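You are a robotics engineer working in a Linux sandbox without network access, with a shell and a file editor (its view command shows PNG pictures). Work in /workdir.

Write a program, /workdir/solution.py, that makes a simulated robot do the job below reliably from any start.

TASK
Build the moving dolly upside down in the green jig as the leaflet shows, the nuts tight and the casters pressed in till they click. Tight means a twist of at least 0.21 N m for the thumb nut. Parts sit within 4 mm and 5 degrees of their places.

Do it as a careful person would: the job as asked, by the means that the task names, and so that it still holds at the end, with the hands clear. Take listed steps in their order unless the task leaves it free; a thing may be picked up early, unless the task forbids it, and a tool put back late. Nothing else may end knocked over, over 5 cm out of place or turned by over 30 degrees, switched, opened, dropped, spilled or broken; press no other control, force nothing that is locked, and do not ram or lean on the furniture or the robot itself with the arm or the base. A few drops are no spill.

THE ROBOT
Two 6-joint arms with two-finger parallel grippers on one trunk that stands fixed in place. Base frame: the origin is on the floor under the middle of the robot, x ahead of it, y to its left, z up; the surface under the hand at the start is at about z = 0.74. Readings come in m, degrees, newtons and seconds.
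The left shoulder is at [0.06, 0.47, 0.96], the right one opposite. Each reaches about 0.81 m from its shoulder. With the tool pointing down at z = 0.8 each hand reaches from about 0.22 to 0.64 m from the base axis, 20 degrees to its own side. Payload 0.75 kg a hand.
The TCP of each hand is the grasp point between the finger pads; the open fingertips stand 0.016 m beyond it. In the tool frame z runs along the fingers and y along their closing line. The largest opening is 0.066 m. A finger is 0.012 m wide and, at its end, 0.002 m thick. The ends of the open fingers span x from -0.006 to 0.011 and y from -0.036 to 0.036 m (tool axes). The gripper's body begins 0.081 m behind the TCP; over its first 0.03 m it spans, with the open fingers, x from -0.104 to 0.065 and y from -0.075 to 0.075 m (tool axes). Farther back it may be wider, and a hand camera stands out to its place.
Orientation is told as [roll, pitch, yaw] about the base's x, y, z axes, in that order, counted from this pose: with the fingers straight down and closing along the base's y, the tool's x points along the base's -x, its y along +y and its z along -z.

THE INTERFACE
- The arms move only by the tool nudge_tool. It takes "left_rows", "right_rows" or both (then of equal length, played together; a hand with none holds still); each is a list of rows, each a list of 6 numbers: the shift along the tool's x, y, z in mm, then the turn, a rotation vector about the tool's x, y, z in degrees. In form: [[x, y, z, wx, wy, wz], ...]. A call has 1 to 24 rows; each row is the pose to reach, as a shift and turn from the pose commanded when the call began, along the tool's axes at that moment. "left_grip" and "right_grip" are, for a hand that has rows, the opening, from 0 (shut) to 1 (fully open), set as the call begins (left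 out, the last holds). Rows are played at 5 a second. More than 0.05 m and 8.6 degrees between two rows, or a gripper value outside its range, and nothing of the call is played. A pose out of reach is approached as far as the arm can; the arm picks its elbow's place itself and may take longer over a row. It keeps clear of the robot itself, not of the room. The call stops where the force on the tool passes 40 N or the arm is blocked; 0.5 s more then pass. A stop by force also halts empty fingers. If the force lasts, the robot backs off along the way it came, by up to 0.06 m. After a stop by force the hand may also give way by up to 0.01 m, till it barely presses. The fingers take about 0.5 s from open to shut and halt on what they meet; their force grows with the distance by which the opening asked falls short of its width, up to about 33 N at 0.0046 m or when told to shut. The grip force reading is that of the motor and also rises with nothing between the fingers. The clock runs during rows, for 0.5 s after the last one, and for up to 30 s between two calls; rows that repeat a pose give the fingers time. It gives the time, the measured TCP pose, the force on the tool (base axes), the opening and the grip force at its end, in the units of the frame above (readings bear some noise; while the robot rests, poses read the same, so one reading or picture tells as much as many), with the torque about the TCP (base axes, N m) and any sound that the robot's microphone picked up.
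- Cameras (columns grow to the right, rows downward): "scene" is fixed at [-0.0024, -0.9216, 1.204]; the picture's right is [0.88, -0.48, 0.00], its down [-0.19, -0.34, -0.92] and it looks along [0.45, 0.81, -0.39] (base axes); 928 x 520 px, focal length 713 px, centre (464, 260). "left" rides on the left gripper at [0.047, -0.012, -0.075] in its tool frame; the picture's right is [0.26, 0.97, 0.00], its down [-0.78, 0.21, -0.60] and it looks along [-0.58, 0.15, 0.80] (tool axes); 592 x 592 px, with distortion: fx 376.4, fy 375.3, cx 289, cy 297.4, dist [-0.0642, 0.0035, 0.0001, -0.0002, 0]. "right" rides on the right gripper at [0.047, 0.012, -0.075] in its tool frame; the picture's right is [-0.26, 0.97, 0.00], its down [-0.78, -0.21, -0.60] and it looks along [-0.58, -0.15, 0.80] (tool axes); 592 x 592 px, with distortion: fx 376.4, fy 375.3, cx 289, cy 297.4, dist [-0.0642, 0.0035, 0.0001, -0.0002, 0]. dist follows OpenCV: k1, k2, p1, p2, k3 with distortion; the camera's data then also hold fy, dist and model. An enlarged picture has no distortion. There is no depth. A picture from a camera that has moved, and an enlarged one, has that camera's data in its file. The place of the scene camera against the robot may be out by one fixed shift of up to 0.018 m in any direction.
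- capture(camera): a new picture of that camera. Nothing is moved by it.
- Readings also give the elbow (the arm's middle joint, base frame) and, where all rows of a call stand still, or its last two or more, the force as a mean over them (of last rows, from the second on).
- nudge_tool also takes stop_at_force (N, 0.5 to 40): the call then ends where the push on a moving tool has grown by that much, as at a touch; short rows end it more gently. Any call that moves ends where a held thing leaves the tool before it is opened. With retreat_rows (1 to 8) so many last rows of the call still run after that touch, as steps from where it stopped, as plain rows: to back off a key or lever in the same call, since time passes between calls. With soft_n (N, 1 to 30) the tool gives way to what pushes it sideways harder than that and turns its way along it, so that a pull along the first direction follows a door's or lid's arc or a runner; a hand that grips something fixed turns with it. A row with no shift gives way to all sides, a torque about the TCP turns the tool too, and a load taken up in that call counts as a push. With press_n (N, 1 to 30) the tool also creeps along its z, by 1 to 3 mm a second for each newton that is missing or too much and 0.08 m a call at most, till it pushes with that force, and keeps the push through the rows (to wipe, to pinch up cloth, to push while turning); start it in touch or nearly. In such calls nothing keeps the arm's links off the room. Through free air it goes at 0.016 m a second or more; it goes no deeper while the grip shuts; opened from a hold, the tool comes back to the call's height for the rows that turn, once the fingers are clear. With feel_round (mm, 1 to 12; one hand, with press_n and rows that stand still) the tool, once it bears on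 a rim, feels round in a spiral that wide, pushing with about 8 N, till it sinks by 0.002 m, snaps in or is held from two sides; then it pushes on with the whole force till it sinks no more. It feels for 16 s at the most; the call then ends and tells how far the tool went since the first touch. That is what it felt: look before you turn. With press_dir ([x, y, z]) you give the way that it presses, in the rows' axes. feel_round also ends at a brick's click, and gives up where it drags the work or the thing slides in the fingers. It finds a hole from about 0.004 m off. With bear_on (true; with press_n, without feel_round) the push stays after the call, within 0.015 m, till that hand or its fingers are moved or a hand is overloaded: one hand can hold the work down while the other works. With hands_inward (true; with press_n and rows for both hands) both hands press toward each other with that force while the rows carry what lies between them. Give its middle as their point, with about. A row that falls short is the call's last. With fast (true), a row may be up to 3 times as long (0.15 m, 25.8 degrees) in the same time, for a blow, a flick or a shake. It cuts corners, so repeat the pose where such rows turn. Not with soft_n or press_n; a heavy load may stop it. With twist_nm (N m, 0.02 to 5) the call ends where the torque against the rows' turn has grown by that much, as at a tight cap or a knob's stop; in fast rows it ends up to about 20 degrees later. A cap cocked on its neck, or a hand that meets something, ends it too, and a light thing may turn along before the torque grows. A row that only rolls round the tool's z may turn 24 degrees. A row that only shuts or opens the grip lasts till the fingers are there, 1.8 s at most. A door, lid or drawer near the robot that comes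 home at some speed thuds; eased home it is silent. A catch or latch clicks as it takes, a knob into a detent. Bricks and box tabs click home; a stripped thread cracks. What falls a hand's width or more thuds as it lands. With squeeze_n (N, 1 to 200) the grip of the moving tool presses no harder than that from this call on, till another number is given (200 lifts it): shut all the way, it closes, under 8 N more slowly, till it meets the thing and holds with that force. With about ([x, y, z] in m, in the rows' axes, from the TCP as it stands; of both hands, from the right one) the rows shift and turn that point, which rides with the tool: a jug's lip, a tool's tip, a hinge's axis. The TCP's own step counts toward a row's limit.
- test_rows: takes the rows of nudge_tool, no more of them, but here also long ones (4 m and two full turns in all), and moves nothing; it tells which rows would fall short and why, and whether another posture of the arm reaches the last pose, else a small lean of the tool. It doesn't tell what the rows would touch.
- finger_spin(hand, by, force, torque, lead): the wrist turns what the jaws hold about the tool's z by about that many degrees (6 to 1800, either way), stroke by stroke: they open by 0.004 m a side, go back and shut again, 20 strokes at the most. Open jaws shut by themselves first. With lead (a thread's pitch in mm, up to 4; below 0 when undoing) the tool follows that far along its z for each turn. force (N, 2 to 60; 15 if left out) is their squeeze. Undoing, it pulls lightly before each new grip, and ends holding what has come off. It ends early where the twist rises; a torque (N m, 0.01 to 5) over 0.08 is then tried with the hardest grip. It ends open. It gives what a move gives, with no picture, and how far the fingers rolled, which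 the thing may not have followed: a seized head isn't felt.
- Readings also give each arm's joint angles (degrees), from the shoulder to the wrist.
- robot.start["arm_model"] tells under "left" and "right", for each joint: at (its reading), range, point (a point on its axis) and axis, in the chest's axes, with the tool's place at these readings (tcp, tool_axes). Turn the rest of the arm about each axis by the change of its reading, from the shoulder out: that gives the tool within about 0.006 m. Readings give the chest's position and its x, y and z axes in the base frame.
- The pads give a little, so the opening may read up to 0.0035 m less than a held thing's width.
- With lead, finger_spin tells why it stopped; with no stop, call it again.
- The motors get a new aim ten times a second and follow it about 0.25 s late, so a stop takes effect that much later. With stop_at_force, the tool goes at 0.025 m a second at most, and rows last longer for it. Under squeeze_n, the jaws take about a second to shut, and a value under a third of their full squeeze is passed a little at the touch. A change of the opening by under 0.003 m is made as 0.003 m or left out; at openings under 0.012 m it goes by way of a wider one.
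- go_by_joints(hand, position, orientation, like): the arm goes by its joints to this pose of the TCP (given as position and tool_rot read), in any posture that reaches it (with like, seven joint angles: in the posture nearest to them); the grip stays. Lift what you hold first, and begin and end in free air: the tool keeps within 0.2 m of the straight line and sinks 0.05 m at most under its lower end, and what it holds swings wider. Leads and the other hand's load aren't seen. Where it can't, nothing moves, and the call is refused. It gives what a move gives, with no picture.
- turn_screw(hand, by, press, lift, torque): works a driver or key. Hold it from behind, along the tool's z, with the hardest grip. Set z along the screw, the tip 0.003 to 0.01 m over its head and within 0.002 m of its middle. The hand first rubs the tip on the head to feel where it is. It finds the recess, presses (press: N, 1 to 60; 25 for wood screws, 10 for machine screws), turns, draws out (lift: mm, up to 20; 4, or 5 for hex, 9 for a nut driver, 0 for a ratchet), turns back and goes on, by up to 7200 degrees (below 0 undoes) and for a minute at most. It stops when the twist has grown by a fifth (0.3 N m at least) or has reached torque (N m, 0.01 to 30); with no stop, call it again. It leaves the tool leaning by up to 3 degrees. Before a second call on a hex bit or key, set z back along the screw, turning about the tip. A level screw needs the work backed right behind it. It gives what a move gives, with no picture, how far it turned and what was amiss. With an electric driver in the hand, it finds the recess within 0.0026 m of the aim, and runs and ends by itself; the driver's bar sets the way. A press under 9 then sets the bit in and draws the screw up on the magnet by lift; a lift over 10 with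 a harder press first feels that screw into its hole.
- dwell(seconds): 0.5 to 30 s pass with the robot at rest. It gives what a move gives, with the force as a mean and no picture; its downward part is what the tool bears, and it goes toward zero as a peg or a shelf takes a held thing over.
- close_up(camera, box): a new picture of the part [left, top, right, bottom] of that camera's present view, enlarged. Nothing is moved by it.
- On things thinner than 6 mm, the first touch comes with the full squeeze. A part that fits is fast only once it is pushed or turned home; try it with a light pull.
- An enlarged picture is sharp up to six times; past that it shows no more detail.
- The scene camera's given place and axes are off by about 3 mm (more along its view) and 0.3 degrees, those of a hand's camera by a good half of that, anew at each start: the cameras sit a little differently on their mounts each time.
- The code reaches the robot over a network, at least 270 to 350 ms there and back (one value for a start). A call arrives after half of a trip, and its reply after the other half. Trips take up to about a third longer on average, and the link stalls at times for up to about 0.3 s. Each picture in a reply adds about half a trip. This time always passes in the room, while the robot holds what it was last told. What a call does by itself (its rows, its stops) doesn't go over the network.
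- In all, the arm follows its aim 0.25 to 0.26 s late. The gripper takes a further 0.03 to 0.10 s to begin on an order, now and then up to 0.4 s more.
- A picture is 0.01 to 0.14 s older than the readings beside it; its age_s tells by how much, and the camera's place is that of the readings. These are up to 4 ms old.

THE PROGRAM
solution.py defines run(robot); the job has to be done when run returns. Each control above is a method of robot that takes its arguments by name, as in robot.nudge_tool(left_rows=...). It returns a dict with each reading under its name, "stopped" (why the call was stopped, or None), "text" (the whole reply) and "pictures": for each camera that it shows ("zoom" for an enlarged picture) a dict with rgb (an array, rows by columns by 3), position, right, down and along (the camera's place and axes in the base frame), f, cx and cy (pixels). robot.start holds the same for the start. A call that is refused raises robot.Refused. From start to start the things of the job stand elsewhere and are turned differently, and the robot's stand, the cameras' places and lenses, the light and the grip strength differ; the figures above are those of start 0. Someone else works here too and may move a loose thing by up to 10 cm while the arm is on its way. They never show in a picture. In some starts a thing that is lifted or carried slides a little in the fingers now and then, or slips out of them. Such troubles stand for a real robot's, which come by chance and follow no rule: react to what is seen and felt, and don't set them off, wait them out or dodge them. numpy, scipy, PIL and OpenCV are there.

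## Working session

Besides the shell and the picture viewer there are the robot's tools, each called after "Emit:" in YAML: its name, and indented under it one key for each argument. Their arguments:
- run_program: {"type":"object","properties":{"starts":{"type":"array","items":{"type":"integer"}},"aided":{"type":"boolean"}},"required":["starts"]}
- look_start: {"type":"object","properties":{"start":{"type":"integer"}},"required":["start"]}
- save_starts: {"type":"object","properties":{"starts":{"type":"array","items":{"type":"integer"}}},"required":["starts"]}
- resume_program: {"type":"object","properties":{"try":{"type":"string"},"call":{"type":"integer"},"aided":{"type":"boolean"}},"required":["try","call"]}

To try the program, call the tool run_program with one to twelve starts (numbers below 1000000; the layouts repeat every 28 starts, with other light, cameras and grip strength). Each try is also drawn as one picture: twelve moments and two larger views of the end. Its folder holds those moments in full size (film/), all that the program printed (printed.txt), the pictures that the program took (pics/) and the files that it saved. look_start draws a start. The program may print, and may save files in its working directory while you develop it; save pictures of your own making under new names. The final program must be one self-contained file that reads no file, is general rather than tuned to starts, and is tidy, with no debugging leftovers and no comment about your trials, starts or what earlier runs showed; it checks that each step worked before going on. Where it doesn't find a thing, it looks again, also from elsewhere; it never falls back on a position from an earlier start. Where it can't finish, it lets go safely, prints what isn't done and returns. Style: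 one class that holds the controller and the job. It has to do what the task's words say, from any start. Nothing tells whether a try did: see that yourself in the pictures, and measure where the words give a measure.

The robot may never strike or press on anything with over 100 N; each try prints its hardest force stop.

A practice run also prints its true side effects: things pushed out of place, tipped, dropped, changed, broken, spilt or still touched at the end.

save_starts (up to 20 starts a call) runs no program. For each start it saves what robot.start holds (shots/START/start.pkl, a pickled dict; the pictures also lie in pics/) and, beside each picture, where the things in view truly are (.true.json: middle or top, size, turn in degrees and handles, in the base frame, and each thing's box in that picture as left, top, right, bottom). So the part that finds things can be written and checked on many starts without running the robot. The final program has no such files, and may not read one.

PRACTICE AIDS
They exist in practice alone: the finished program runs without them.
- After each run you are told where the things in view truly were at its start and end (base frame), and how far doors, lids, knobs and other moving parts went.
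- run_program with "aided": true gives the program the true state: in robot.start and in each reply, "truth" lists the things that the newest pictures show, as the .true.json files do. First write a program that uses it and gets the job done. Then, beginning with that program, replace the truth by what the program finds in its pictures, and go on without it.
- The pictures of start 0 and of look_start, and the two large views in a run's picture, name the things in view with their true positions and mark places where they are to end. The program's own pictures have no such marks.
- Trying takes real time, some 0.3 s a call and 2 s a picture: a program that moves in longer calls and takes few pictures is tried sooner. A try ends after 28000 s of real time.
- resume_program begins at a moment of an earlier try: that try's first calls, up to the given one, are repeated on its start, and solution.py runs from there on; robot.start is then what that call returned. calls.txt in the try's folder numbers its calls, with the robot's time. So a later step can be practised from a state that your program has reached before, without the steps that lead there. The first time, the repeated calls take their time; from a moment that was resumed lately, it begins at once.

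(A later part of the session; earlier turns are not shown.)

```bash
cd /workdir; cat dev/src/c_vision.py
```

```text
# ---------------------------------------------------------------- pictures

SIDE = 640


def develop(picture):
    """A hand camera's picture without its distortion."""
    focal = picture["f"]
    lens = np.array([[focal, 0, picture["cx"]], [0, picture["fy"], picture["cy"]], [0, 0, 1]])
    ideal = np.array([[focal, 0, SIDE / 2], [0, focal, SIDE / 2], [0, 0, 1]])
    columns, rows = cv2.initUndistortRectifyMap(lens, np.array(picture["dist"], float), None, ideal,
                                                (SIDE, SIDE), cv2.CV_32FC1)
    rgb = np.ascontiguousarray(picture["rgb"])
    outside = (np.minimum(columns, rows) < 3) | (columns > rgb.shape[1] - 4) | (rows > rgb.shape[0] - 4)
    rgb = cv2.remap(rgb, columns, rows, cv2.INTER_CUBIC, borderMode=cv2.BORDER_REPLICATE)
    tone = np.uint8(cv2.GaussianBlur(15.7 * np.sqrt(rgb.astype(np.float32) + 8), (0, 0), 0.6))
    return SimpleNamespace(rgb=rgb, tone=tone, focal=focal, outside=outside, blind=outside, backdrop=False, odds={})


def camera_reading(picture):
    axes = np.array([picture["right"], picture["down"], picture["along"]]).T
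    return pose(1000 * np.array(picture["position"]), Rotation.from_matrix(axes).as_matrix())


def seen_from(view, frame):
    """The same picture with its camera somewhere else."""
    return SimpleNamespace(**{**vars(view), "frame": frame})


def project(view, points):
    local = (points - view.frame[:3, 3]) @ view.frame[:3, :3]
    return local[..., :2] / np.maximum(local[..., 2:], 4) * view.focal + SIDE / 2


def lookup(image, pixels):
    index = np.clip(np.rint(pixels), 0, SIDE - 1).astype(int)
    return image[index[..., 1], index[..., 0]]


def silhouette(view, corner_sets, margin):
    """The pixels covered by convex bodies."""
    mask = np.zeros((SIDE, SIDE), np.uint8)
    for corners in corner_sets:
        depth = (corners - view.frame[:3, 3]) @ view.frame[:3, 2] - 5
        near, far = depth < 0, depth >= 0
        share = depth[far][:, None] / (depth[far][:, None] - depth[near])
        cuts = corners[far][:, None] + share[..., None] * (corners[near] - corners[far][:, None])
        if far.any():
            pixels = project(view, np.r_[corners[far], cuts.reshape(-1, 3)])
            cv2.fillConvexPoly(mask, cv2.convexHull(np.rint(pixels).astype(np.int32)), 1)
    return cv2.dilate(mask, np.ones((2 * margin + 1,) * 2, np.uint8)) > 0


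def hidden(bodies, points, eye):
    """Which points the bodies hide from the eye."""
    hit = np.zeros(len(points), bool)
    for body in bodies:
        height = points @ body.planes[:, :3].T + body.planes[:, 3] + 0.2
        rate = (eye - points) @ body.planes[:, :3].T
        share = -height / np.where(np.abs(rate) < 1e-9, 1e-9, rate)
        hit |= np.where(rate < 0, share, 0).max(1) < np.where(rate >= 0, share, 1).min(1)
    return hit


def outline(view, form, frame, others=(), step=5):
    """Points along the edges of a shape that the view should show."""
    eye, edges = spot(inverse(frame), view.frame[:3, 3]), form.edges
    first, second = (((eye - edges[:, :3]) * edges[:, k:k + 3]).sum(1) > 0 for k in (6, 9))
    edges = edges[(first != second) | (first & (edges[:, 12] > 0))]
    run = edges[:, 3:6] - edges[:, :3]
    nearest = np.clip(((eye - edges[:, :3]) * run).sum(1) / (run * run).sum(1), 0, 1)[:, None]
    sight = edges[:, :3] + (nearest + 0.5) / 2 * run - eye
    length = norm(np.cross(run, unit(sight)), axis=1) * view.focal / norm(sight, axis=1) + 1e-6
    marks = np.arange(step / 2, length.sum(), step)
    index = np.searchsorted(np.cumsum(length), marks)
    share = ((np.cumsum(length)[index] - marks) / length[index])[:, None]
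    points = edges[index, :3] + share * run[index]
    world = carry(frame, points)
    pixels = project(view, world)
    along = unit(project(view, carry(frame, points + 0.1 * unit(run[index]))) - pixels)
    keep = ((world - view.frame[:3, 3]) @ view.frame[:3, 2] > 15) & ~lookup(view.blind, pixels)
    keep &= (np.abs(pixels - SIDE / 2) < SIDE / 2 - 2).all(1)
    keep[keep] = ~hidden(form.bodies, points[keep], eye)
    for other in others:
        back = inverse(other.frame)
        keep[keep] = ~hidden(other.form.bodies, carry(back, world[keep]), spot(back, view.frame[:3, 3]))
    return SimpleNamespace(points=points[keep], pixels=pixels[keep], across=along[keep][:, ::-1] * [1, -1])


def nearby_edges(view, line, reach):
    """For each outline point, offsets and weights of the three strongest edges across it."""
    if not len(line.points):
        return np.zeros((0, 3)), np.zeros((0, 3))
    track = line.pixels[:, None] + line.across[:, None] * np.arange(-reach - 1, reach + 2)[:, None]
    along = (line.across[:, ::-1] * [1, -1])[:, None]
    tones = sum(cv2.remap(view.tone, (track + side * along).astype(np.float32), None, cv2.INTER_LINEAR,
                          borderMode=cv2.BORDER_REPLICATE) / 3 for side in (-1.2, 0, 1.2))
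    slope = norm(tones[:, 2:] - tones[:, :-2], axis=2) / 2
    before, middle, after = slope[:, :-2], slope[:, 1:-1], slope[:, 2:]
    peak = (middle >= before) & (middle > after) & (middle > 2.5) & ~lookup(view.blind, track[:, 2:-2])
    offset = np.arange(1 - reach, reach) + (before - after) / 2 / np.minimum(before - 2 * middle + after, -1e-3)
    weight = np.where(peak, middle / (middle + 10), 0)
    best = np.argsort(-weight, 1)[:, :3]
    return np.take_along_axis(offset * peak, best, 1), np.take_along_axis(weight, best, 1)


def fit(form, frame, views, spread, others=(), prior=None, reaches=(9, 5, 3), slack=0.7):
    """Moves a shape until its edges lie on those of the pictures.

    spread is the covariance of its pose about the prior; slack is how far, in mm, each camera
    may be off. Returns the pose, the share of edges that agree, their number and the information.
    """
    prior = frame if prior is None else prior
    count = len(views)
    stiffness = np.zeros((6 + 2 * count,) * 2)
    stiffness[:6, :6] = 4 * inverse(spread)
    focus = [view.focal / norm(view.frame[:3, 3] - frame[:3, 3]) for view in views]
    stiffness[6:, 6:] = np.diag(4 / (slack * np.repeat(focus, 2) + 1e-3) ** 2)
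    drift = np.zeros((count, 2))
    for reach in reaches:
        lines = [outline(view, form, frame, others, max(2.0, min(5.0, form.size * scale / 25)))
                 for view, scale in zip(views, focus)]
        for line, shift in zip(lines, drift):
            line.pixels = line.pixels + shift
        found = [nearby_edges(view, line, reach) for view, line in zip(views, lines)]
        for blur in np.geomspace(reach / 2, max(reach / 5, 0.6), 5):
            matrix = stiffness.copy()
            pull = stiffness @ np.r_[step_to(prior, frame), -drift.ravel()]
            agree = []
            for k, (view, line, (offset, weight)) in enumerate(zip(views, lines, found)):
                world = carry(frame, line.points)
                pixels = project(view, world)
                miss = offset - ((pixels + drift[k] - line.pixels) * line.across).sum(1)[:, None]
                weight = weight * np.exp(-0.5 * (miss / blur) ** 2)
                total = weight.sum(1)
                miss, total = (weight * miss).sum(1) / (total + 1e-9), total / (total + 0.15)
                rate = ((project(view, world + 0.01 * np.eye(3)[:, None]) - pixels) * line.across).sum(2).T * 100
                rows = np.zeros((len(world), len(pull)))
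                rows[:, :6] = np.c_[rate, np.cross(world - frame[:3, 3], rate)]
                rows[:, 6 + 2 * k:8 + 2 * k] = line.across
                matrix += rows.T @ (rows * total[:, None])
                pull += rows.T @ (total * miss)
                agree.append(total)
            step = np.linalg.solve(matrix, pull)
            frame, drift = moved(frame, step[:6]), drift + step[6:].reshape(-1, 2)
    agree = np.concatenate(agree)
    return SimpleNamespace(frame=frame, quality=agree.sum() / (len(agree) + 5), count=len(agree),
                           information=(matrix - stiffness)[:6, :6])


def refine(thing, views, spread, others=(), **options):
    """Fits a thing near its pose; a nut's corners may be turned any way."""
    starts = thing.frame @ TWISTS if thing.kind == "nut" else [thing.frame]
    return max((fit(thing.form, frame, views, spread, others, **options) for frame in starts), key=lambda found: found.quality)


def table_colour(view):
    """The usual colour of the bare table in a view, or None if it shows too little of it."""
    ground = np.array([[x, y, 0.0] for x in range(-190, 220, 6) for y in range(-470, 480, 6)])
    pixels = project(view, ground)
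    pixels = pixels[(np.abs(pixels - SIDE / 2) < SIDE / 2).all(1) & ~lookup(view.blind, pixels)]
    colours = np.log(lookup(view.rgb, pixels) + 6.0)
    red, green, blue = colours.T
    colours = colours[(np.abs(red - green - 0.2) < 0.15) & (np.abs(red - blue - 0.3) < 0.25) & (green < 5.25)]
    if len(colours) < 200:
        return None
    alike = (np.abs(colours[:, 1] - np.arange(4, 5.25, 0.03)[:, None]) < 0.09)
    return np.median(colours[alike[alike.sum(1).argmax()]], 0)


def odds(view, colour):
    """For each pixel, from -1 to 1, whether it has this colour."""
    if not view.odds:
        red, green, blue = (np.log(cv2.GaussianBlur(np.float32(channel), (0, 0), 1.0) + 6) - float(level)
                            for channel, level in zip(cv2.split(view.rgb), view.table))
        plain = np.minimum((0.27 - green + red) / 0.04, (0.3 - red + green) / 0.1)
        grey = np.minimum((blue - red - 0.11) / 0.06, plain)
        bright = (green - 0.27) / 0.1
        table = np.minimum(np.minimum(-grey, plain), -bright)
        values = {"green": np.minimum(green - red + float(view.table[1] - view.table[0]) - 0.06, green - blue + 0.15) / 0.06,
                  "red": (red - green - 0.3) / 0.12,
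                  "wood": np.minimum(bright, plain),
                  "tan": np.maximum(np.minimum((red - blue - 0.08) / 0.05, (green - 0.03) / 0.08), np.minimum(grey, 0)),
                  "grey": grey,
                  "steel": np.minimum(np.maximum(grey, np.minimum(-0.1, -0.6 * table)), (0.4 - red + green) / 0.1),
                  "dark": np.minimum(grey, (0.1 - green) / 0.1),
                  "paper": np.clip(np.minimum(grey, bright), 0, 1) - np.clip(table, 0, 1),
                  "table": table}
        view.odds.update({name: np.int8(100 * np.clip(value, -1, 1)) for name, value in values.items()})
    return view.odds[colour] * ~(view.blind | view.backdrop) * np.float32(0.01)


def covered(view, things, above):
    """The pixels taken up by the parts of things that are higher than some level."""
    corner_sets = [carry(thing.frame, body.corners) for thing in things for body in thing.form.bodies]
    return silhouette(view, [np.maximum(c, [-np.inf, -np.inf, above]) for c in corner_sets if c[:, 2].max() > above], 1)


def cover(form, frames, views, maps):
    """How much of each pose's skin falls on pixels of the right colour, as an area in mm^2."""
    total = np.zeros(len(frames))
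    for colour, images in maps.items():
        mine = form.colours == colour
        points = carry(frames, form.points[mine])
        normals = form.normals[mine] @ np.swapaxes(frames[:, :3, :3], 1, 2)
        for view, image in zip(views, images):
            sight = view.frame[:3, 3] - points
            distance = norm(sight, axis=2)
            facing = np.maximum((sight * normals).sum(2), 0) * distance.mean() ** 2 / distance ** 3
            total += (facing * lookup(image, project(view, points))).sum(1)
    return total * form.spacing ** 2 / len(views)


def colour_maps(form, views, others=(), above=0):
    """For each colour of a shape and each view, the odds where no other thing is in the way."""
    free = [~covered(view, others, above) for view in views]
    return {colour: [cv2.GaussianBlur(odds(view, colour) * mask, (0, 0), 2) for view, mask in zip(views, free)]
            for colour in set(form.colours) - {"None"}}


def search(form, frame, views, spread, maps, rounds=8, count=160):
    """Finds the pose near the given one whose skin best covers its colours in the pictures."""
    dice = np.random.default_rng(0)
    mean, cloud, stiffness = np.zeros(6), spread, inverse(spread)
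    for _ in range(rounds):
        steps = mean + dice.standard_normal((count, 6)) @ np.linalg.cholesky(cloud).T
        steps[0] = mean
        score = cover(form, moved(frame, steps), views, maps)
        score -= 0.003 * abs(score.max()) * ((steps @ stiffness) * steps).sum(1)
        best = steps[np.argsort(-score)[:count // 8]]
        cloud = 0.7 * (best - mean).T @ (best - mean) / len(best) + 0.15 * cloud
        mean = best.mean(0)
    return moved(frame, mean)


def loose(shift, lift, tilt, yaw):
    """A pose covariance from its spreads in mm and degrees."""
    return np.diag(np.r_[shift, shift, lift, rad([tilt, tilt, yaw])] ** 2)


def shown(view, form, frame):
    """The area, in pixels, that a shape takes up in the clear part of a view."""
    points = carry(frame, form.points)
    sight, pixels = view.frame[:3, 3] - points, project(view, points)
    facing = np.maximum((sight * (form.normals @ frame[:3, :3].T)).sum(1), 0) / norm(sight, axis=1) ** 3
    clear = (np.abs(pixels - SIDE / 2) < SIDE / 2).all(1) & ~lookup(view.blind, pixels) & (sight @ view.frame[:3, 2] < 0)
    return (facing * clear).sum() * (form.spacing * view.focal) ** 2


def best_views(views, form, frame, count):
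    areas = np.array([shown(view, form, frame) for view in views])
    return [views[k] for k in np.argsort(-areas)[:count] if areas[k] > max(0.12 * areas.max(), 100)]


def likeness(form, frame, views, maps):
    """From -1 to 1, how well the colours at a pose agree with the shape."""
    full = {colour: [np.abs(image) for image in images] for colour, images in maps.items()}
    return cover(form, frame[None], views, maps)[0] / (cover(form, frame[None], views, full)[0] + 10)


def match(form, guesses, views, spread, others, pivot=(0, 0, 0)):
    """The best fit of a shape from groups of guessed poses; its score joins edges and colours."""
    first = guesses[0][0]
    views = best_views(views, form, first, 4)
    if not views:
        return SimpleNamespace(score=0.0)
    near = [other for other in others if touching(other, first[:3, 3], form.size + 60)]
    maps = colour_maps(form, views, near, max(carry(first, form.corners)[:, 2].max() - 3, 0))
    ranks = [cover(form, group, views, maps) for group in guesses]
    fits = []
    for attempt in range(3):
        for group, rank in zip(guesses, ranks):
            if np.isfinite(rank.max()):
                guess = group[rank.argmax()].copy()
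                rank[norm(step_to(group, guess)[:, 3:], axis=1) < 0.5] = -np.inf
                doubt = pivoted(spread, guess[:3, :3] @ pivot)
                frame = search(form, guess, views, doubt, maps, rounds=6, count=64)
                found = fit(form, frame, views, doubt, near, prior=guess, reaches=(7, 5, 3, 3))
                found.score = found.quality * np.clip(likeness(form, found.frame, views, maps) + 0.6, 0, 1)
                fits.append(found)
        best = max(fits, key=lambda found: found.score)
        if best.score > 0.56 or best.score < 0.2:
            break
    return best


def pivoted(spread, lever):
    """A pose covariance whose turns are about a point this far from the origin."""
    change = np.eye(6)
    change[:3, 3:] = np.cross(np.eye(3), lever)
    return change @ spread @ change.T


def touching(thing, point, gap):
    """Whether a point is within some gap of a thing's bounding box."""
    local = spot(inverse(thing.frame), point)
    return norm(local - np.clip(local, thing.form.corners.min(0), thing.form.corners.max(0))) < gap


CORNER = np.array([-330.0, -620.0])
CELLS = (800, 1260)
PLAN_STEP = 3
PLAN = np.stack(np.meshgrid(*(np.arange(0, n, PLAN_STEP) + c for n, c in zip(CELLS, CORNER)), indexing="ij"), -1)


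def plan(views, colour, height):
    """A colour's odds laid onto a level plane and averaged, steep near views counting most."""
    total, weights = -0.005, 0.005
    for view in views:
        lens = np.array([[view.focal, 0, SIDE / 2], [0, view.focal, SIDE / 2], [0, 0, 1]]) @ view.frame[:3, :3].T
        mapping = lens @ np.c_[PLAN_STEP * Y, PLAN_STEP * X, np.r_[CORNER, height] - view.frame[:3, 3]]
        value, seen = (cv2.warpPerspective(np.float32(image), mapping, PLAN.shape[1::-1], flags=cv2.INTER_LINEAR | cv2.WARP_INVERSE_MAP)
                       for image in (odds(view, colour), ~view.blind))
        x, y, z = np.float32(PLAN[:, :1, 0] - view.frame[0, 3]), np.float32(PLAN[:1, :, 1] - view.frame[1, 3]), float(height - view.frame[2, 3])
        squared, ahead = x * x + y * y + z * z, x * view.frame[0, 2] + y * view.frame[1, 2] + z * view.frame[2, 2] > 0
        weight = ahead * (z * z / squared) ** 2 * 300 ** 2 / np.maximum(squared, 200 ** 2)
        total, weights = total + weight * value, weights + weight * seen
    return total / weights


def footprints(image, length, width, area):
    """The places (score, x, y, yaw) where a bar, or a disc if there is no length, best stands out in a plan."""
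    reach = int((length or width) / 2 / PLAN_STEP) + 6
    x, y = PLAN_STEP * np.mgrid[-reach:reach + 1, -reach:reach + 1]
    best, heading = np.zeros(image.shape, np.float32), np.zeros(image.shape)
    for yaw in rad(np.arange(0, 180, 5)) if length else [0]:
        u, v = x * np.cos(yaw) + y * np.sin(yaw), y * np.cos(yaw) - x * np.sin(yaw)
        out = np.maximum(np.abs(u) - length / 2, np.abs(v) - width / 2) if length else np.hypot(u, v) - width / 2
        inside, around = out < 0, (out > 2) & (out < 11)
        kernel = np.float32(inside / inside.sum() - 0.5 * around / around.sum())
        score = cv2.filter2D((image + 1) / 2, -1, kernel, borderType=cv2.BORDER_CONSTANT) * area
        best, heading = np.maximum(best, score), np.where(score > best, yaw, heading)
    places = []
    while len(places) < 30 and best.max() > 0.15:
        cell = np.unravel_index(best.argmax(), best.shape)
        places.append((best[cell], *PLAN[cell], heading[cell]))
        along = (PLAN - PLAN[cell]) @ about(Z, heading[cell])[:2, :2]
        best[np.hypot(np.maximum(np.abs(along[..., 0]) - length / 2, 0), along[..., 1]) < 0.75 * width] = 0
    return places


# For each kind: its colour, the length and width of its footprint, and that footprint's heights.
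LOOKS = {"board": ("wood", 320, 50, (BOARD,)), "rail": ("wood", 206, 52, (BAR,)), "slat": ("wood", 210, 40, (BAR,)),
         "rack": ("wood", 285, 40, (RACK_TOP,)), "holder": ("tan", 250, 36, (6,)),
         "caster": ("red", 0, 46, (20, 36)), "nut": ("dark", 0, 29, (12,)), "washer": ("grey", 0, 26, (2, 15))}
CASTER_RESTS = ((about(X, rad(93.5)), 14), (about(X, rad(-93.5)), 14), (about(Y, rad(52)), 25))
TWISTS = pose(np.zeros(3), about(Z, rad([0, -12, 12])))


def guesses_for(kind, x, y, yaw, level, height, askew):
    """Groups of poses in which a kind may rest at a place, and their spread."""
    yaws = about(Z, rad(np.arange(0, 360, 12)))
    if kind == "caster":
        return [pose([x, y, level + lift] - yaws @ rest @ AXLE, yaws @ rest) for rest, lift in CASTER_RESTS], loose(3, 4, 12 + 8 * askew, 8)
    if kind == "nut":
        rests = [pose([[x, y, level + NUT]]), pose([[x, y, level + NUT]], about(X, np.pi)), pose([x, y, level + 14], yaws @ about(X, np.pi / 2))]
        return [rest @ twist for rest in rests for twist in TWISTS], loose(3, 1 + 3 * askew, 2 + 15 * askew, 6)
    if kind == "washer":
        return [pose([[x, y, level + height]])], loose(3, 4, 14 + 8 * askew, 1)
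    if askew:
        tilts = np.array([about(Y, rad(pitch)) @ about(X, rad(roll)) for pitch in (-12, -6, 0, 6, 12) for roll in (-30, -15, 0, 15, 30)])
        return [pose([x, y, level + height], about(Z, yaw) @ tilts) @ pose(-height * Z)], loose(6, 6, 6, 3)
    return [pose([[x, y, level]], about(Z, yaw))], loose(4, 0.7, 0.5, 2)


def sightings(kind, views, area, levels, others, count, askew=False):
    """The best matches of a kind within an area of the plan, resting on one of the levels."""
    colour, length, width, heights = LOOKS[kind]
    places = [(*place, level, height) for level in levels for height in heights
              for place in footprints(plan(views, colour, level + height), length, width, area)]
    rivals = [other for other in others if (kind, other.kind) != ("washer", "holder")]
    found, tried = [], []
    for score, x, y, yaw, level, height in sorted(places, reverse=True):
        taken = any(touching(other, [x, y, level + height + 3 * (height < 8)], 1 + 6 * (other.form.size < 20)) for other in rivals
                    if other.kind != "jig" and (kind != "caster" or other.kind == "caster"))
        if taken or any(np.hypot(x - a, y - b) < 0.6 * width for a, b in tried):
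            continue
        tried.append((x, y))
        guesses, spread = guesses_for(kind, x, y, yaw, level, height, askew)
        found.append(match(FORMS[kind], guesses, views, spread, others, AXLE * (kind == "caster")))
        if found[-1].score > 0 and any(other.kind == kind and norm(step_to(other.frame, found[-1].frame)[:3]) < 15 for other in others):
            found[-1].score = 0.0
        if sum(match.score > 0.5 for match in found) == count or len(found) == count + 6:
            break
    return sorted(found, key=lambda match: -match.score)


def joined(things):
    """Several things as one shape, as far as fitting needs it."""
    edges, bodies = [], []
    for thing in things:
        old, axes = thing.form.edges, thing.frame[:3, :3].T
        edges.append(np.c_[carry(thing.frame, old[:, :3]), carry(thing.frame, old[:, 3:6]),
                           old[:, 6:9] @ axes, old[:, 9:12] @ axes, old[:, 12]])
        bodies += [SimpleNamespace(planes=body.planes @ inverse(thing.frame)) for body in thing.form.bodies]
    return SimpleNamespace(edges=np.vstack(edges), bodies=bodies, size=JIG.size)


def top_of(thing):
    return carry(thing.frame, thing.form.corners)[:, 2].max()


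def table_top(views):
    """The cells of the plan that lie between the table's near, right and left edges."""
    bare, x, y = plan(views, "table", 0), PLAN[:, 0, 0], PLAN[0, :, 1]

    def rise(profile, places, allowed):
        return places[np.argmax(np.convolve(profile, np.repeat([1, -1], 6), "same") - 99 * ~allowed)]

    lengthwise, across = bare[:, np.abs(y) < 400].mean(1), bare[np.abs(x) < 170].mean(0)
    near = rise(lengthwise, x, (x < -160) & (x > -300))
    right, left = rise(across, y, (y < -450) & (y > -600)), rise(-across, y, (y > 500) & (y < 620))
    return (PLAN[..., 0] > near) & (PLAN[..., 1] > right) & (PLAN[..., 1] < left)


def find_leaflet(views):
    form = FORMS["leaflet"]
    guesses = pose([[x, y, 0] for x in range(180, 320, 15) for y in range(-160, 161, 20)])
    views = sorted(views, key=lambda view: -shown(view, form, pose([240, 0, 0])))[:8]
    maps = colour_maps(form, views)
    frame = search(form, guesses[cover(form, guesses, views, maps).argmax()], views, loose(15, 0.1, 0.1, 4), maps)
    return fit(form, frame, views, loose(8, 0.3, 0.3, 2), reaches=(20, 12, 7, 4), slack=1.5)
```

```bash
cd /workdir; cat dev/src/d_arm.py
```

```text
# ---------------------------------------------------------------- arms

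UPPER_ARM, FOREARM, HAND = np.hypot(60, 300), 300.0, 199.7
CRANK = np.arctan2(60, 300)
TOOL_AXES = np.array([[0.0, 0, 1], [0, 1, 0], [-1, 0, 0]])
LOWEST = rad([-120, -80, 14, -130, 14, -166])
HIGHEST = rad([120, 67, 160, 130, 119, 166])
FRICTION = rad([0.27, 0.75, 0.48, 0.12, 0.1, 0.33])
STIFFNESS = 1000 * np.array([170, 170, 170, 22, 22, 22])


def forward(joints, longer=(0, 0)):
    """The tool's pose from the shoulder."""
    q = np.moveaxis(joints, -1, 0)
    out = (UPPER_ARM + longer[0]) * np.sin(q[1] + CRANK) + (FOREARM + longer[1]) * np.sin(q[1] + q[2])
    up = (UPPER_ARM + longer[0]) * np.cos(q[1] + CRANK) + (FOREARM + longer[1]) * np.cos(q[1] + q[2])
    axes = about(Z, q[0]) @ about(Y, q[1] + q[2] - np.pi / 2) @ about(X, q[3]) @ about(Y, q[4])
    axes = axes @ about(X, q[5]) @ TOOL_AXES
    return pose(np.stack([out * np.cos(q[0]), out * np.sin(q[0]), up], -1) + HAND * axes[..., 2], axes)


def backward(frame, longer=(0, 0)):
    """The joints for a pose from the shoulder, with the elbow up and the wrist bent forward."""
    wrist = frame[..., :3, 3] - HAND * frame[..., :3, 2]
    upper, fore = UPPER_ARM + longer[0], FOREARM + longer[1]
    span = np.clip(norm(wrist, axis=-1), 20, upper + fore - 0.01)
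    bearing = np.arctan2(wrist[..., 1], wrist[..., 0])
    slant = np.arctan2(norm(wrist[..., :2], axis=-1), wrist[..., 2])
    shoulder = slant - np.arccos((upper ** 2 + span ** 2 - fore ** 2) / (2 * upper * span)) - CRANK
    forearm = slant + np.arccos((fore ** 2 + span ** 2 - upper ** 2) / (2 * fore * span))
    rest = about(Y, np.pi / 2 - forearm) @ about(Z, -bearing) @ frame[..., :3, :3] @ TOOL_AXES.T
    return np.stack([bearing, shoulder, forearm - shoulder, np.arctan2(rest[..., 1, 0], -rest[..., 2, 0]),
                     np.arccos(np.clip(rest[..., 0, 0], -1, 1)),
                     np.arctan2(rest[..., 0, 1], rest[..., 0, 2])], -1)


def levers(joints):
    """How strongly the arm's weight pulls on each joint, from -1 to 1."""
    q = np.moveaxis(joints, -1, 0)
    level, slope = np.sin(q[1] + q[2]), -np.cos(q[1] + q[2])
    roll = -level * np.sin(q[3]) * np.sin(q[4])
    pitch = level * np.cos(q[3]) * np.cos(q[4]) - slope * np.sin(q[4])
    return np.stack([0 * level, (np.sin(q[1] + CRANK) + level) / 2, level, roll, pitch, 0 * level], -1)


def sag(joints):
    return levers(joints) * rad([0, 1.3, 0.6, 0.55, 0.45, 0])


def strain(joints):
    """A cost for postures near the ends of the arm's reach; infinite beyond them."""
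    margin = np.minimum(joints - LOWEST, HIGHEST - joints)
    cost = (np.maximum(0, 1 - margin / rad([10, 5, 42, 30, 12, 15])) ** 2 * [1, 1, 12, 2, 2, 1]).sum(-1)
    return np.where((margin > 0).all(-1), cost, np.inf)


# An arm's errors: place and turn of its shoulder, joint offsets, bending under its own weight,
# link lengths, and place and turn of its camera.
ERROR_SPREAD = np.r_[200, 200, 40, rad([0.4, 0.4, 20]), rad([0.01, 1, 1, 3, 3, 3]),
                     rad([0.01, 0.5, 0.5, 0.3, 0.3, 0.01]), 1, 1, 0.6, 0.6, 0.6, rad([0.2, 0.2, 0.2])]


def shoulder_frame(arm, errors):
    return moved(pose(arm.shoulder), errors[:6])


def camera_frame(arm, joints, errors=None):
    errors = arm.errors if errors is None else errors
    true = joints + errors[6:12] + errors[12:18] * levers(joints)
    return shoulder_frame(arm, errors) @ forward(true, errors[18:20]) @ moved(inverse(arm.fingers), errors[20:])


def tool_frame(arm, joints):
    """Where the fingers truly are when the joints read so."""
    return camera_frame(arm, joints) @ arm.fingers


def joints_for(arm, frame):
    """What the joints read when the fingers truly are at this pose."""
    errors = arm.errors
    flange = inverse(shoulder_frame(arm, errors)) @ frame @ inverse(moved(inverse(arm.fingers), errors[20:]) @ arm.fingers)
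    joints = backward(flange, errors[18:20]) - errors[6:12]
    return joints - errors[12:18] * levers(joints)


def pushing(arm, joints, force, point):
    """How far the joints must aim beyond a posture for a point on the tool to push with a force."""
    local = spot(inverse(tool_frame(arm, joints)), point)
    return force @ slopes(lambda q: spot(tool_frame(arm, q), local), joints, [1e-5] * 6) / STIFFNESS


def adjust(arm):
    """Fits the arm's errors to all its sightings of things whose place is known."""
    joints = np.array([s.joints for s in arm.sightings])
    relative = np.array([s.relative for s in arm.sightings])
    wanted = np.array([s.frame for s in arm.sightings])
    scales = np.array([s.scale for s in arm.sightings])

    def misses(errors):
        return (scales @ step_to(camera_frame(arm, joints, errors) @ relative, wanted)[..., None]).ravel()

    for _ in range(5):
        miss, rates = misses(arm.errors), slopes(misses, arm.errors, 1e-4 * ERROR_SPREAD)
        weight = np.repeat(1 / (1 + (miss.reshape(-1, 6) ** 2).sum(1) / 30), 6)
        weight = np.maximum(weight, 1.0 if _ < 2 else 0.0)
        matrix = rates.T @ (rates * weight[:, None]) + np.diag(ERROR_SPREAD ** -2)
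        arm.errors = arm.errors - np.linalg.solve(matrix, rates.T @ (weight * miss) + arm.errors / ERROR_SPREAD ** 2)
    arm.doubt = inverse(matrix)
    return np.sqrt((misses(arm.errors).reshape(-1, 6) ** 2).mean(1))


# ---------------------------------------------------------------- room

GAPS = (0, 1, 2, 4, 6, 9, 14, 20)


def relief(things):
    """The height of the things over each square millimetre of the table, widened by each gap."""
    height = np.zeros(CELLS, np.float32)
    for thing in things:
        for body in thing.form.bodies:
            corners = carry(thing.frame, body.corners)[:, :2] - CORNER
            low = np.clip(np.floor(corners.min(0)), 0, CELLS).astype(int)
            high = np.clip(np.ceil(corners.max(0)) + 1, 0, CELLS).astype(int)
            x, y = np.arange(low[0], high[0])[:, None] + CORNER[0], np.arange(low[1], high[1]) + CORNER[1]
            top = np.full((len(x), len(y)), np.inf, np.float32)
            bottom = -top
            for a, b, c, d in body.planes @ inverse(thing.frame):
                level = -(a * x + b * y + d - 0.2) / (c if abs(c) > 1e-4 else 1e-4)
                top, bottom = (np.minimum(top, level), bottom) if c > -1e-4 else (top, np.maximum(bottom, level))
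            patch = height[low[0]:high[0], low[1]:high[1]]
            patch[:] = np.maximum(patch, np.where(top >= bottom, top, 0))
    layers = [height.astype(np.float16)]
    for widen in np.diff(GAPS):
        height = cv2.dilate(height, cv2.getStructuringElement(cv2.MORPH_ELLIPSE, (2 * widen + 1,) * 2))
        layers.append(height.astype(np.float16))
    return np.stack(layers, -1)


def clearance(room, points):
    """About how far each point is from the relief, up to the widest gap; below zero inside it."""
    cell = np.clip(np.rint(points[..., :2] - CORNER), 0, np.array(CELLS) - 1).astype(int)
    over = points[..., 2:].astype(np.float32) - room[cell[..., 0], cell[..., 1]]
    gaps = np.float32(np.r_[0, GAPS[:-1]])
    distance = np.minimum(np.hypot(gaps, np.maximum(over, 0)).min(-1), GAPS[-1])
    return np.where(over[..., 0] < 0, over[..., 0], distance)


def hand_shape():
    """Points on the shut gripper, the way each moves as it opens, and the extra room each needs."""
    points, ways = [], []
    for side in (-1, 1):
        blade = finger_blade(side, 0).edges
        fine, coarse = wire(blade, 4), wire(blade, 11)
        points += [fine[fine[:, 2] > -4], coarse[coarse[:, 2] <= -4], wire(finger_root(side, 0).edges, 24)]
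        ways += [np.tile(side * Y / 2, (sum(map(len, points[-3:])), 1))]
    for body in (block(64, 152, -112, -81), block(26, 44, -96, -63, (58, 0)), block(84, 66, -165, -108, (-72, 0)),
                 block(56, 56, -235, -112)):
        points.append(np.r_[wire(body.edges, 26), skin(body, 34)[0]])
        ways.append(0 * points[-1])
    points = np.vstack(points)
    return points, np.vstack(ways), np.clip(-points[:, 2] / 20, 0, 4)


HAND_POINTS, HAND_WAYS, HAND_SPARE = hand_shape()


def hand_gap(room, tools, openings):
    """The least clearance of the gripper at each of some poses."""
    openings, gaps = np.broadcast_to(openings, len(tools)), [[]]
    for first in range(0, len(tools), 400):
        points = HAND_POINTS + HAND_WAYS * openings[first:first + 400, None, None]
        gaps.append((clearance(room, carry(tools[first:first + 400], points)) - HAND_SPARE).min(1))
    return np.concatenate(gaps)


def resting_height(room, form, frame):
    """The level on which a shape would rest if it were lowered, or None if it would not lie steady."""
    points = carry(frame, np.r_[form.points, form.hull])
    cell = np.clip(np.rint(points[:, :2] - CORNER), 0, np.array(CELLS) - 1).astype(int)
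    under, around = room[cell[:, 0], cell[:, 1], 0], room[cell[:, 0], cell[:, 1], 5]
    level = float(around.max())
    local = (points - points.mean(0)) @ frame[:3, :3] if form.size > 100 else points - points.mean(0)
    borne = local[under > level - 0.7, :2] / np.abs(local[:, :2]).max(0)
    steady = all((borne * sign > 0.45).all(1).any() for sign in ([1, 1], [1, -1], [-1, 1], [-1, -1]))
    return level if steady and (form.size > 100 or under.min() > level - 0.7) else None


def rests_of(kind):
    """The poses in which a kind can lie at the table's origin."""
    if kind == "caster":
        yaws = about(Z, rad(np.arange(0, 360, 15)))
        return np.concatenate([pose(lift * Z - yaws @ rest @ AXLE, yaws @ rest) for rest, lift in CASTER_RESTS])
    return pose(-FORMS[kind].corners[:, 2].min() * Z, about(Z, rad([0, 90, 0, 90, 30, 60, 120, 150])))


# ---------------------------------------------------------------- grips

TIP = np.array([3.0, 0, 16])
DOWN = np.diag([-1.0, 1, -1])


def grip_set(rows):
    """Grips from rows of (fingertips' middle, tool axes, width, cost, purpose) in a thing's own frame.

    A grip's purpose is to "fit" the thing, only to "turn" it over, or only to "shift" it as it lies.
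    """
    tips, axes, widths, costs, purposes = (np.array(column) for column in zip(*rows))
    return SimpleNamespace(poses=pose(tips, axes) @ pose(-TIP), widths=1.0 * widths, costs=costs, purposes=purposes)


def leaning(lean, roll=0):
    return about(X, rad(roll)) @ about(Y, rad(lean)) @ DOWN


def bar_grips(width, offsets):
    return grip_set([([x, 0, z], leaning(lean, roll), width, (x / 25) ** 2 + (lean / 45) ** 2 + (roll / 7) ** 2 + (z - 7) / 3, "fit")
                     for x in offsets for z in (7, 11) for lean in range(-50, 51, 10) for roll in (-12, -6, 0, 6, 12)])


def disc_grips(width, depth):
    return grip_set([([-2 * np.cos(rad(lean)), 0, 0] + leaning(lean)[:, 2] * depth, leaning(lean), width, (lean / 25) ** 2, "fit")
                     for lean in range(-50, 51, 5)])


def caster_grips():
    """By the faces of the fork, by its edges, by the stem, or by the tread of the wheel."""
    rows = []
    for flip, flare in ((1, 0.36), (-1, 0.21)):
        flipped = np.array([flip, flip, 1])
        rows += [([4, 0, 17], leaning(lean) * flipped, 27, (lean / 30) ** 2 + (flip < 0), "fit" if abs(lean) < 35 else "turn")
                 for lean in range(-60, 61, 10)]
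        for side in (-1, 1):
            lying = np.array([Z, side * X, side * Y]).T
            for lean in (-45, -30, -15, 0, 15, 30, 38, 45, 52):
                axes = leaning(lean)
                tip = [15.8, 0, 8.8] + 14 * axes[:, 2] + (4.8 + 14 * flare) * axes[:, 0] if lean > 10 else [6 - lean / 12, 0, -2]
                rows.append(([1.3, 0, 0] + lying @ tip, about(Y, rad(5.2)) @ lying @ axes * flipped, 35, (lean / 60) ** 2, "turn"))
            for lean, along in ((-40, 9), (-18, 9.5), (3 if flip < 0 else -5, 11)):
                for axes in (lying @ leaning(lean, roll) for roll in (-46, -33, -18, 0, 18, 33, 46)):
                    rows.append((4 * unit(axes[:, 2] * [1, 1, 0]) - along * Z, axes * flipped, 9.2, 2, "turn"))
            rows += [(AXLE - 4 * side * Y, about(Y, rad(22 + yaw)) @ lying @ leaning(lean) * flipped, 50, 2 + (lean / 50) ** 2, "shift")
                     for yaw in (-44, -22, 0, 22, 44) for lean in (-45, -30, 0, 30, 45) if yaw + lean > -40 and (yaw < 40 or lean > -10)]
    return grip_set(rows)


GRIPS = {"slat": bar_grips(40, (-80, -60, -40, -20, 0, 20, 40, 60, 80)), "rail": bar_grips(56, (-50, -30, -15, 0, 15, 30, 50)),
         "board": bar_grips(50, (-50, -30, -15, 0, 15, 30, 50)), "washer": disc_grips(26, 3), "nut": disc_grips(27.7, 3),
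         "caster": caster_grips()}
SYMMETRY = {kind: pose(np.zeros(3), about(Z, np.arange(count) * 2 * np.pi / count))
            for kind, count in (("slat", 2), ("rail", 2), ("board", 2), ("washer", 24), ("nut", 10), ("caster", 1))}


def efforts(arm, room, frames, poses, widths, axial=False, lenient=False):
    """For each frame of a thing and each grip, how awkward it is for an arm; infinite if impossible.

    The hand must also be able to rise from there and, if axial, to draw back along its fingers.
    """
    tools = frames[:, None] @ poses
    slant = np.degrees(np.arccos(np.clip(-tools[..., 2, 2], -1, 1)))
    wrist = spot(tools, (-HAND - 60) * Z) - arm.shoulder - arm.errors[:3]
    likely = (slant < 68 + 10 * lenient) & (np.abs(tools[..., 2, 1]) < 0.75 + 0.1 * lenient)
    likely &= (wrist[..., 0] > 150) | (wrist[..., 2] > 0) | lenient
    cost, limit = np.where(likely, np.maximum(slant - 50, 0) / 5, np.inf), 14 + 16 * lenient
    exits = [] if lenient else [shifted(tools, 45 * Z)] + [tools @ pose(-70 * Z)] * axial
    for weight, there in zip((1, 0.2, 0.2), [tools] + exits):
        if (cost < limit).any():
            cost[cost < limit] += weight * strain(joints_for(arm, there[cost < limit]))
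    likely = cost < limit
    gaps = hand_gap(room, tools[likely], np.broadcast_to(np.minimum(widths + 7, 66), cost.shape)[likely])
    cost[likely] += np.where(gaps > 0.5 - 2.5 * lenient, np.maximum(5 - gaps, 0) ** 2 / 3, np.inf)
    return np.where(likely, cost, np.inf)
```

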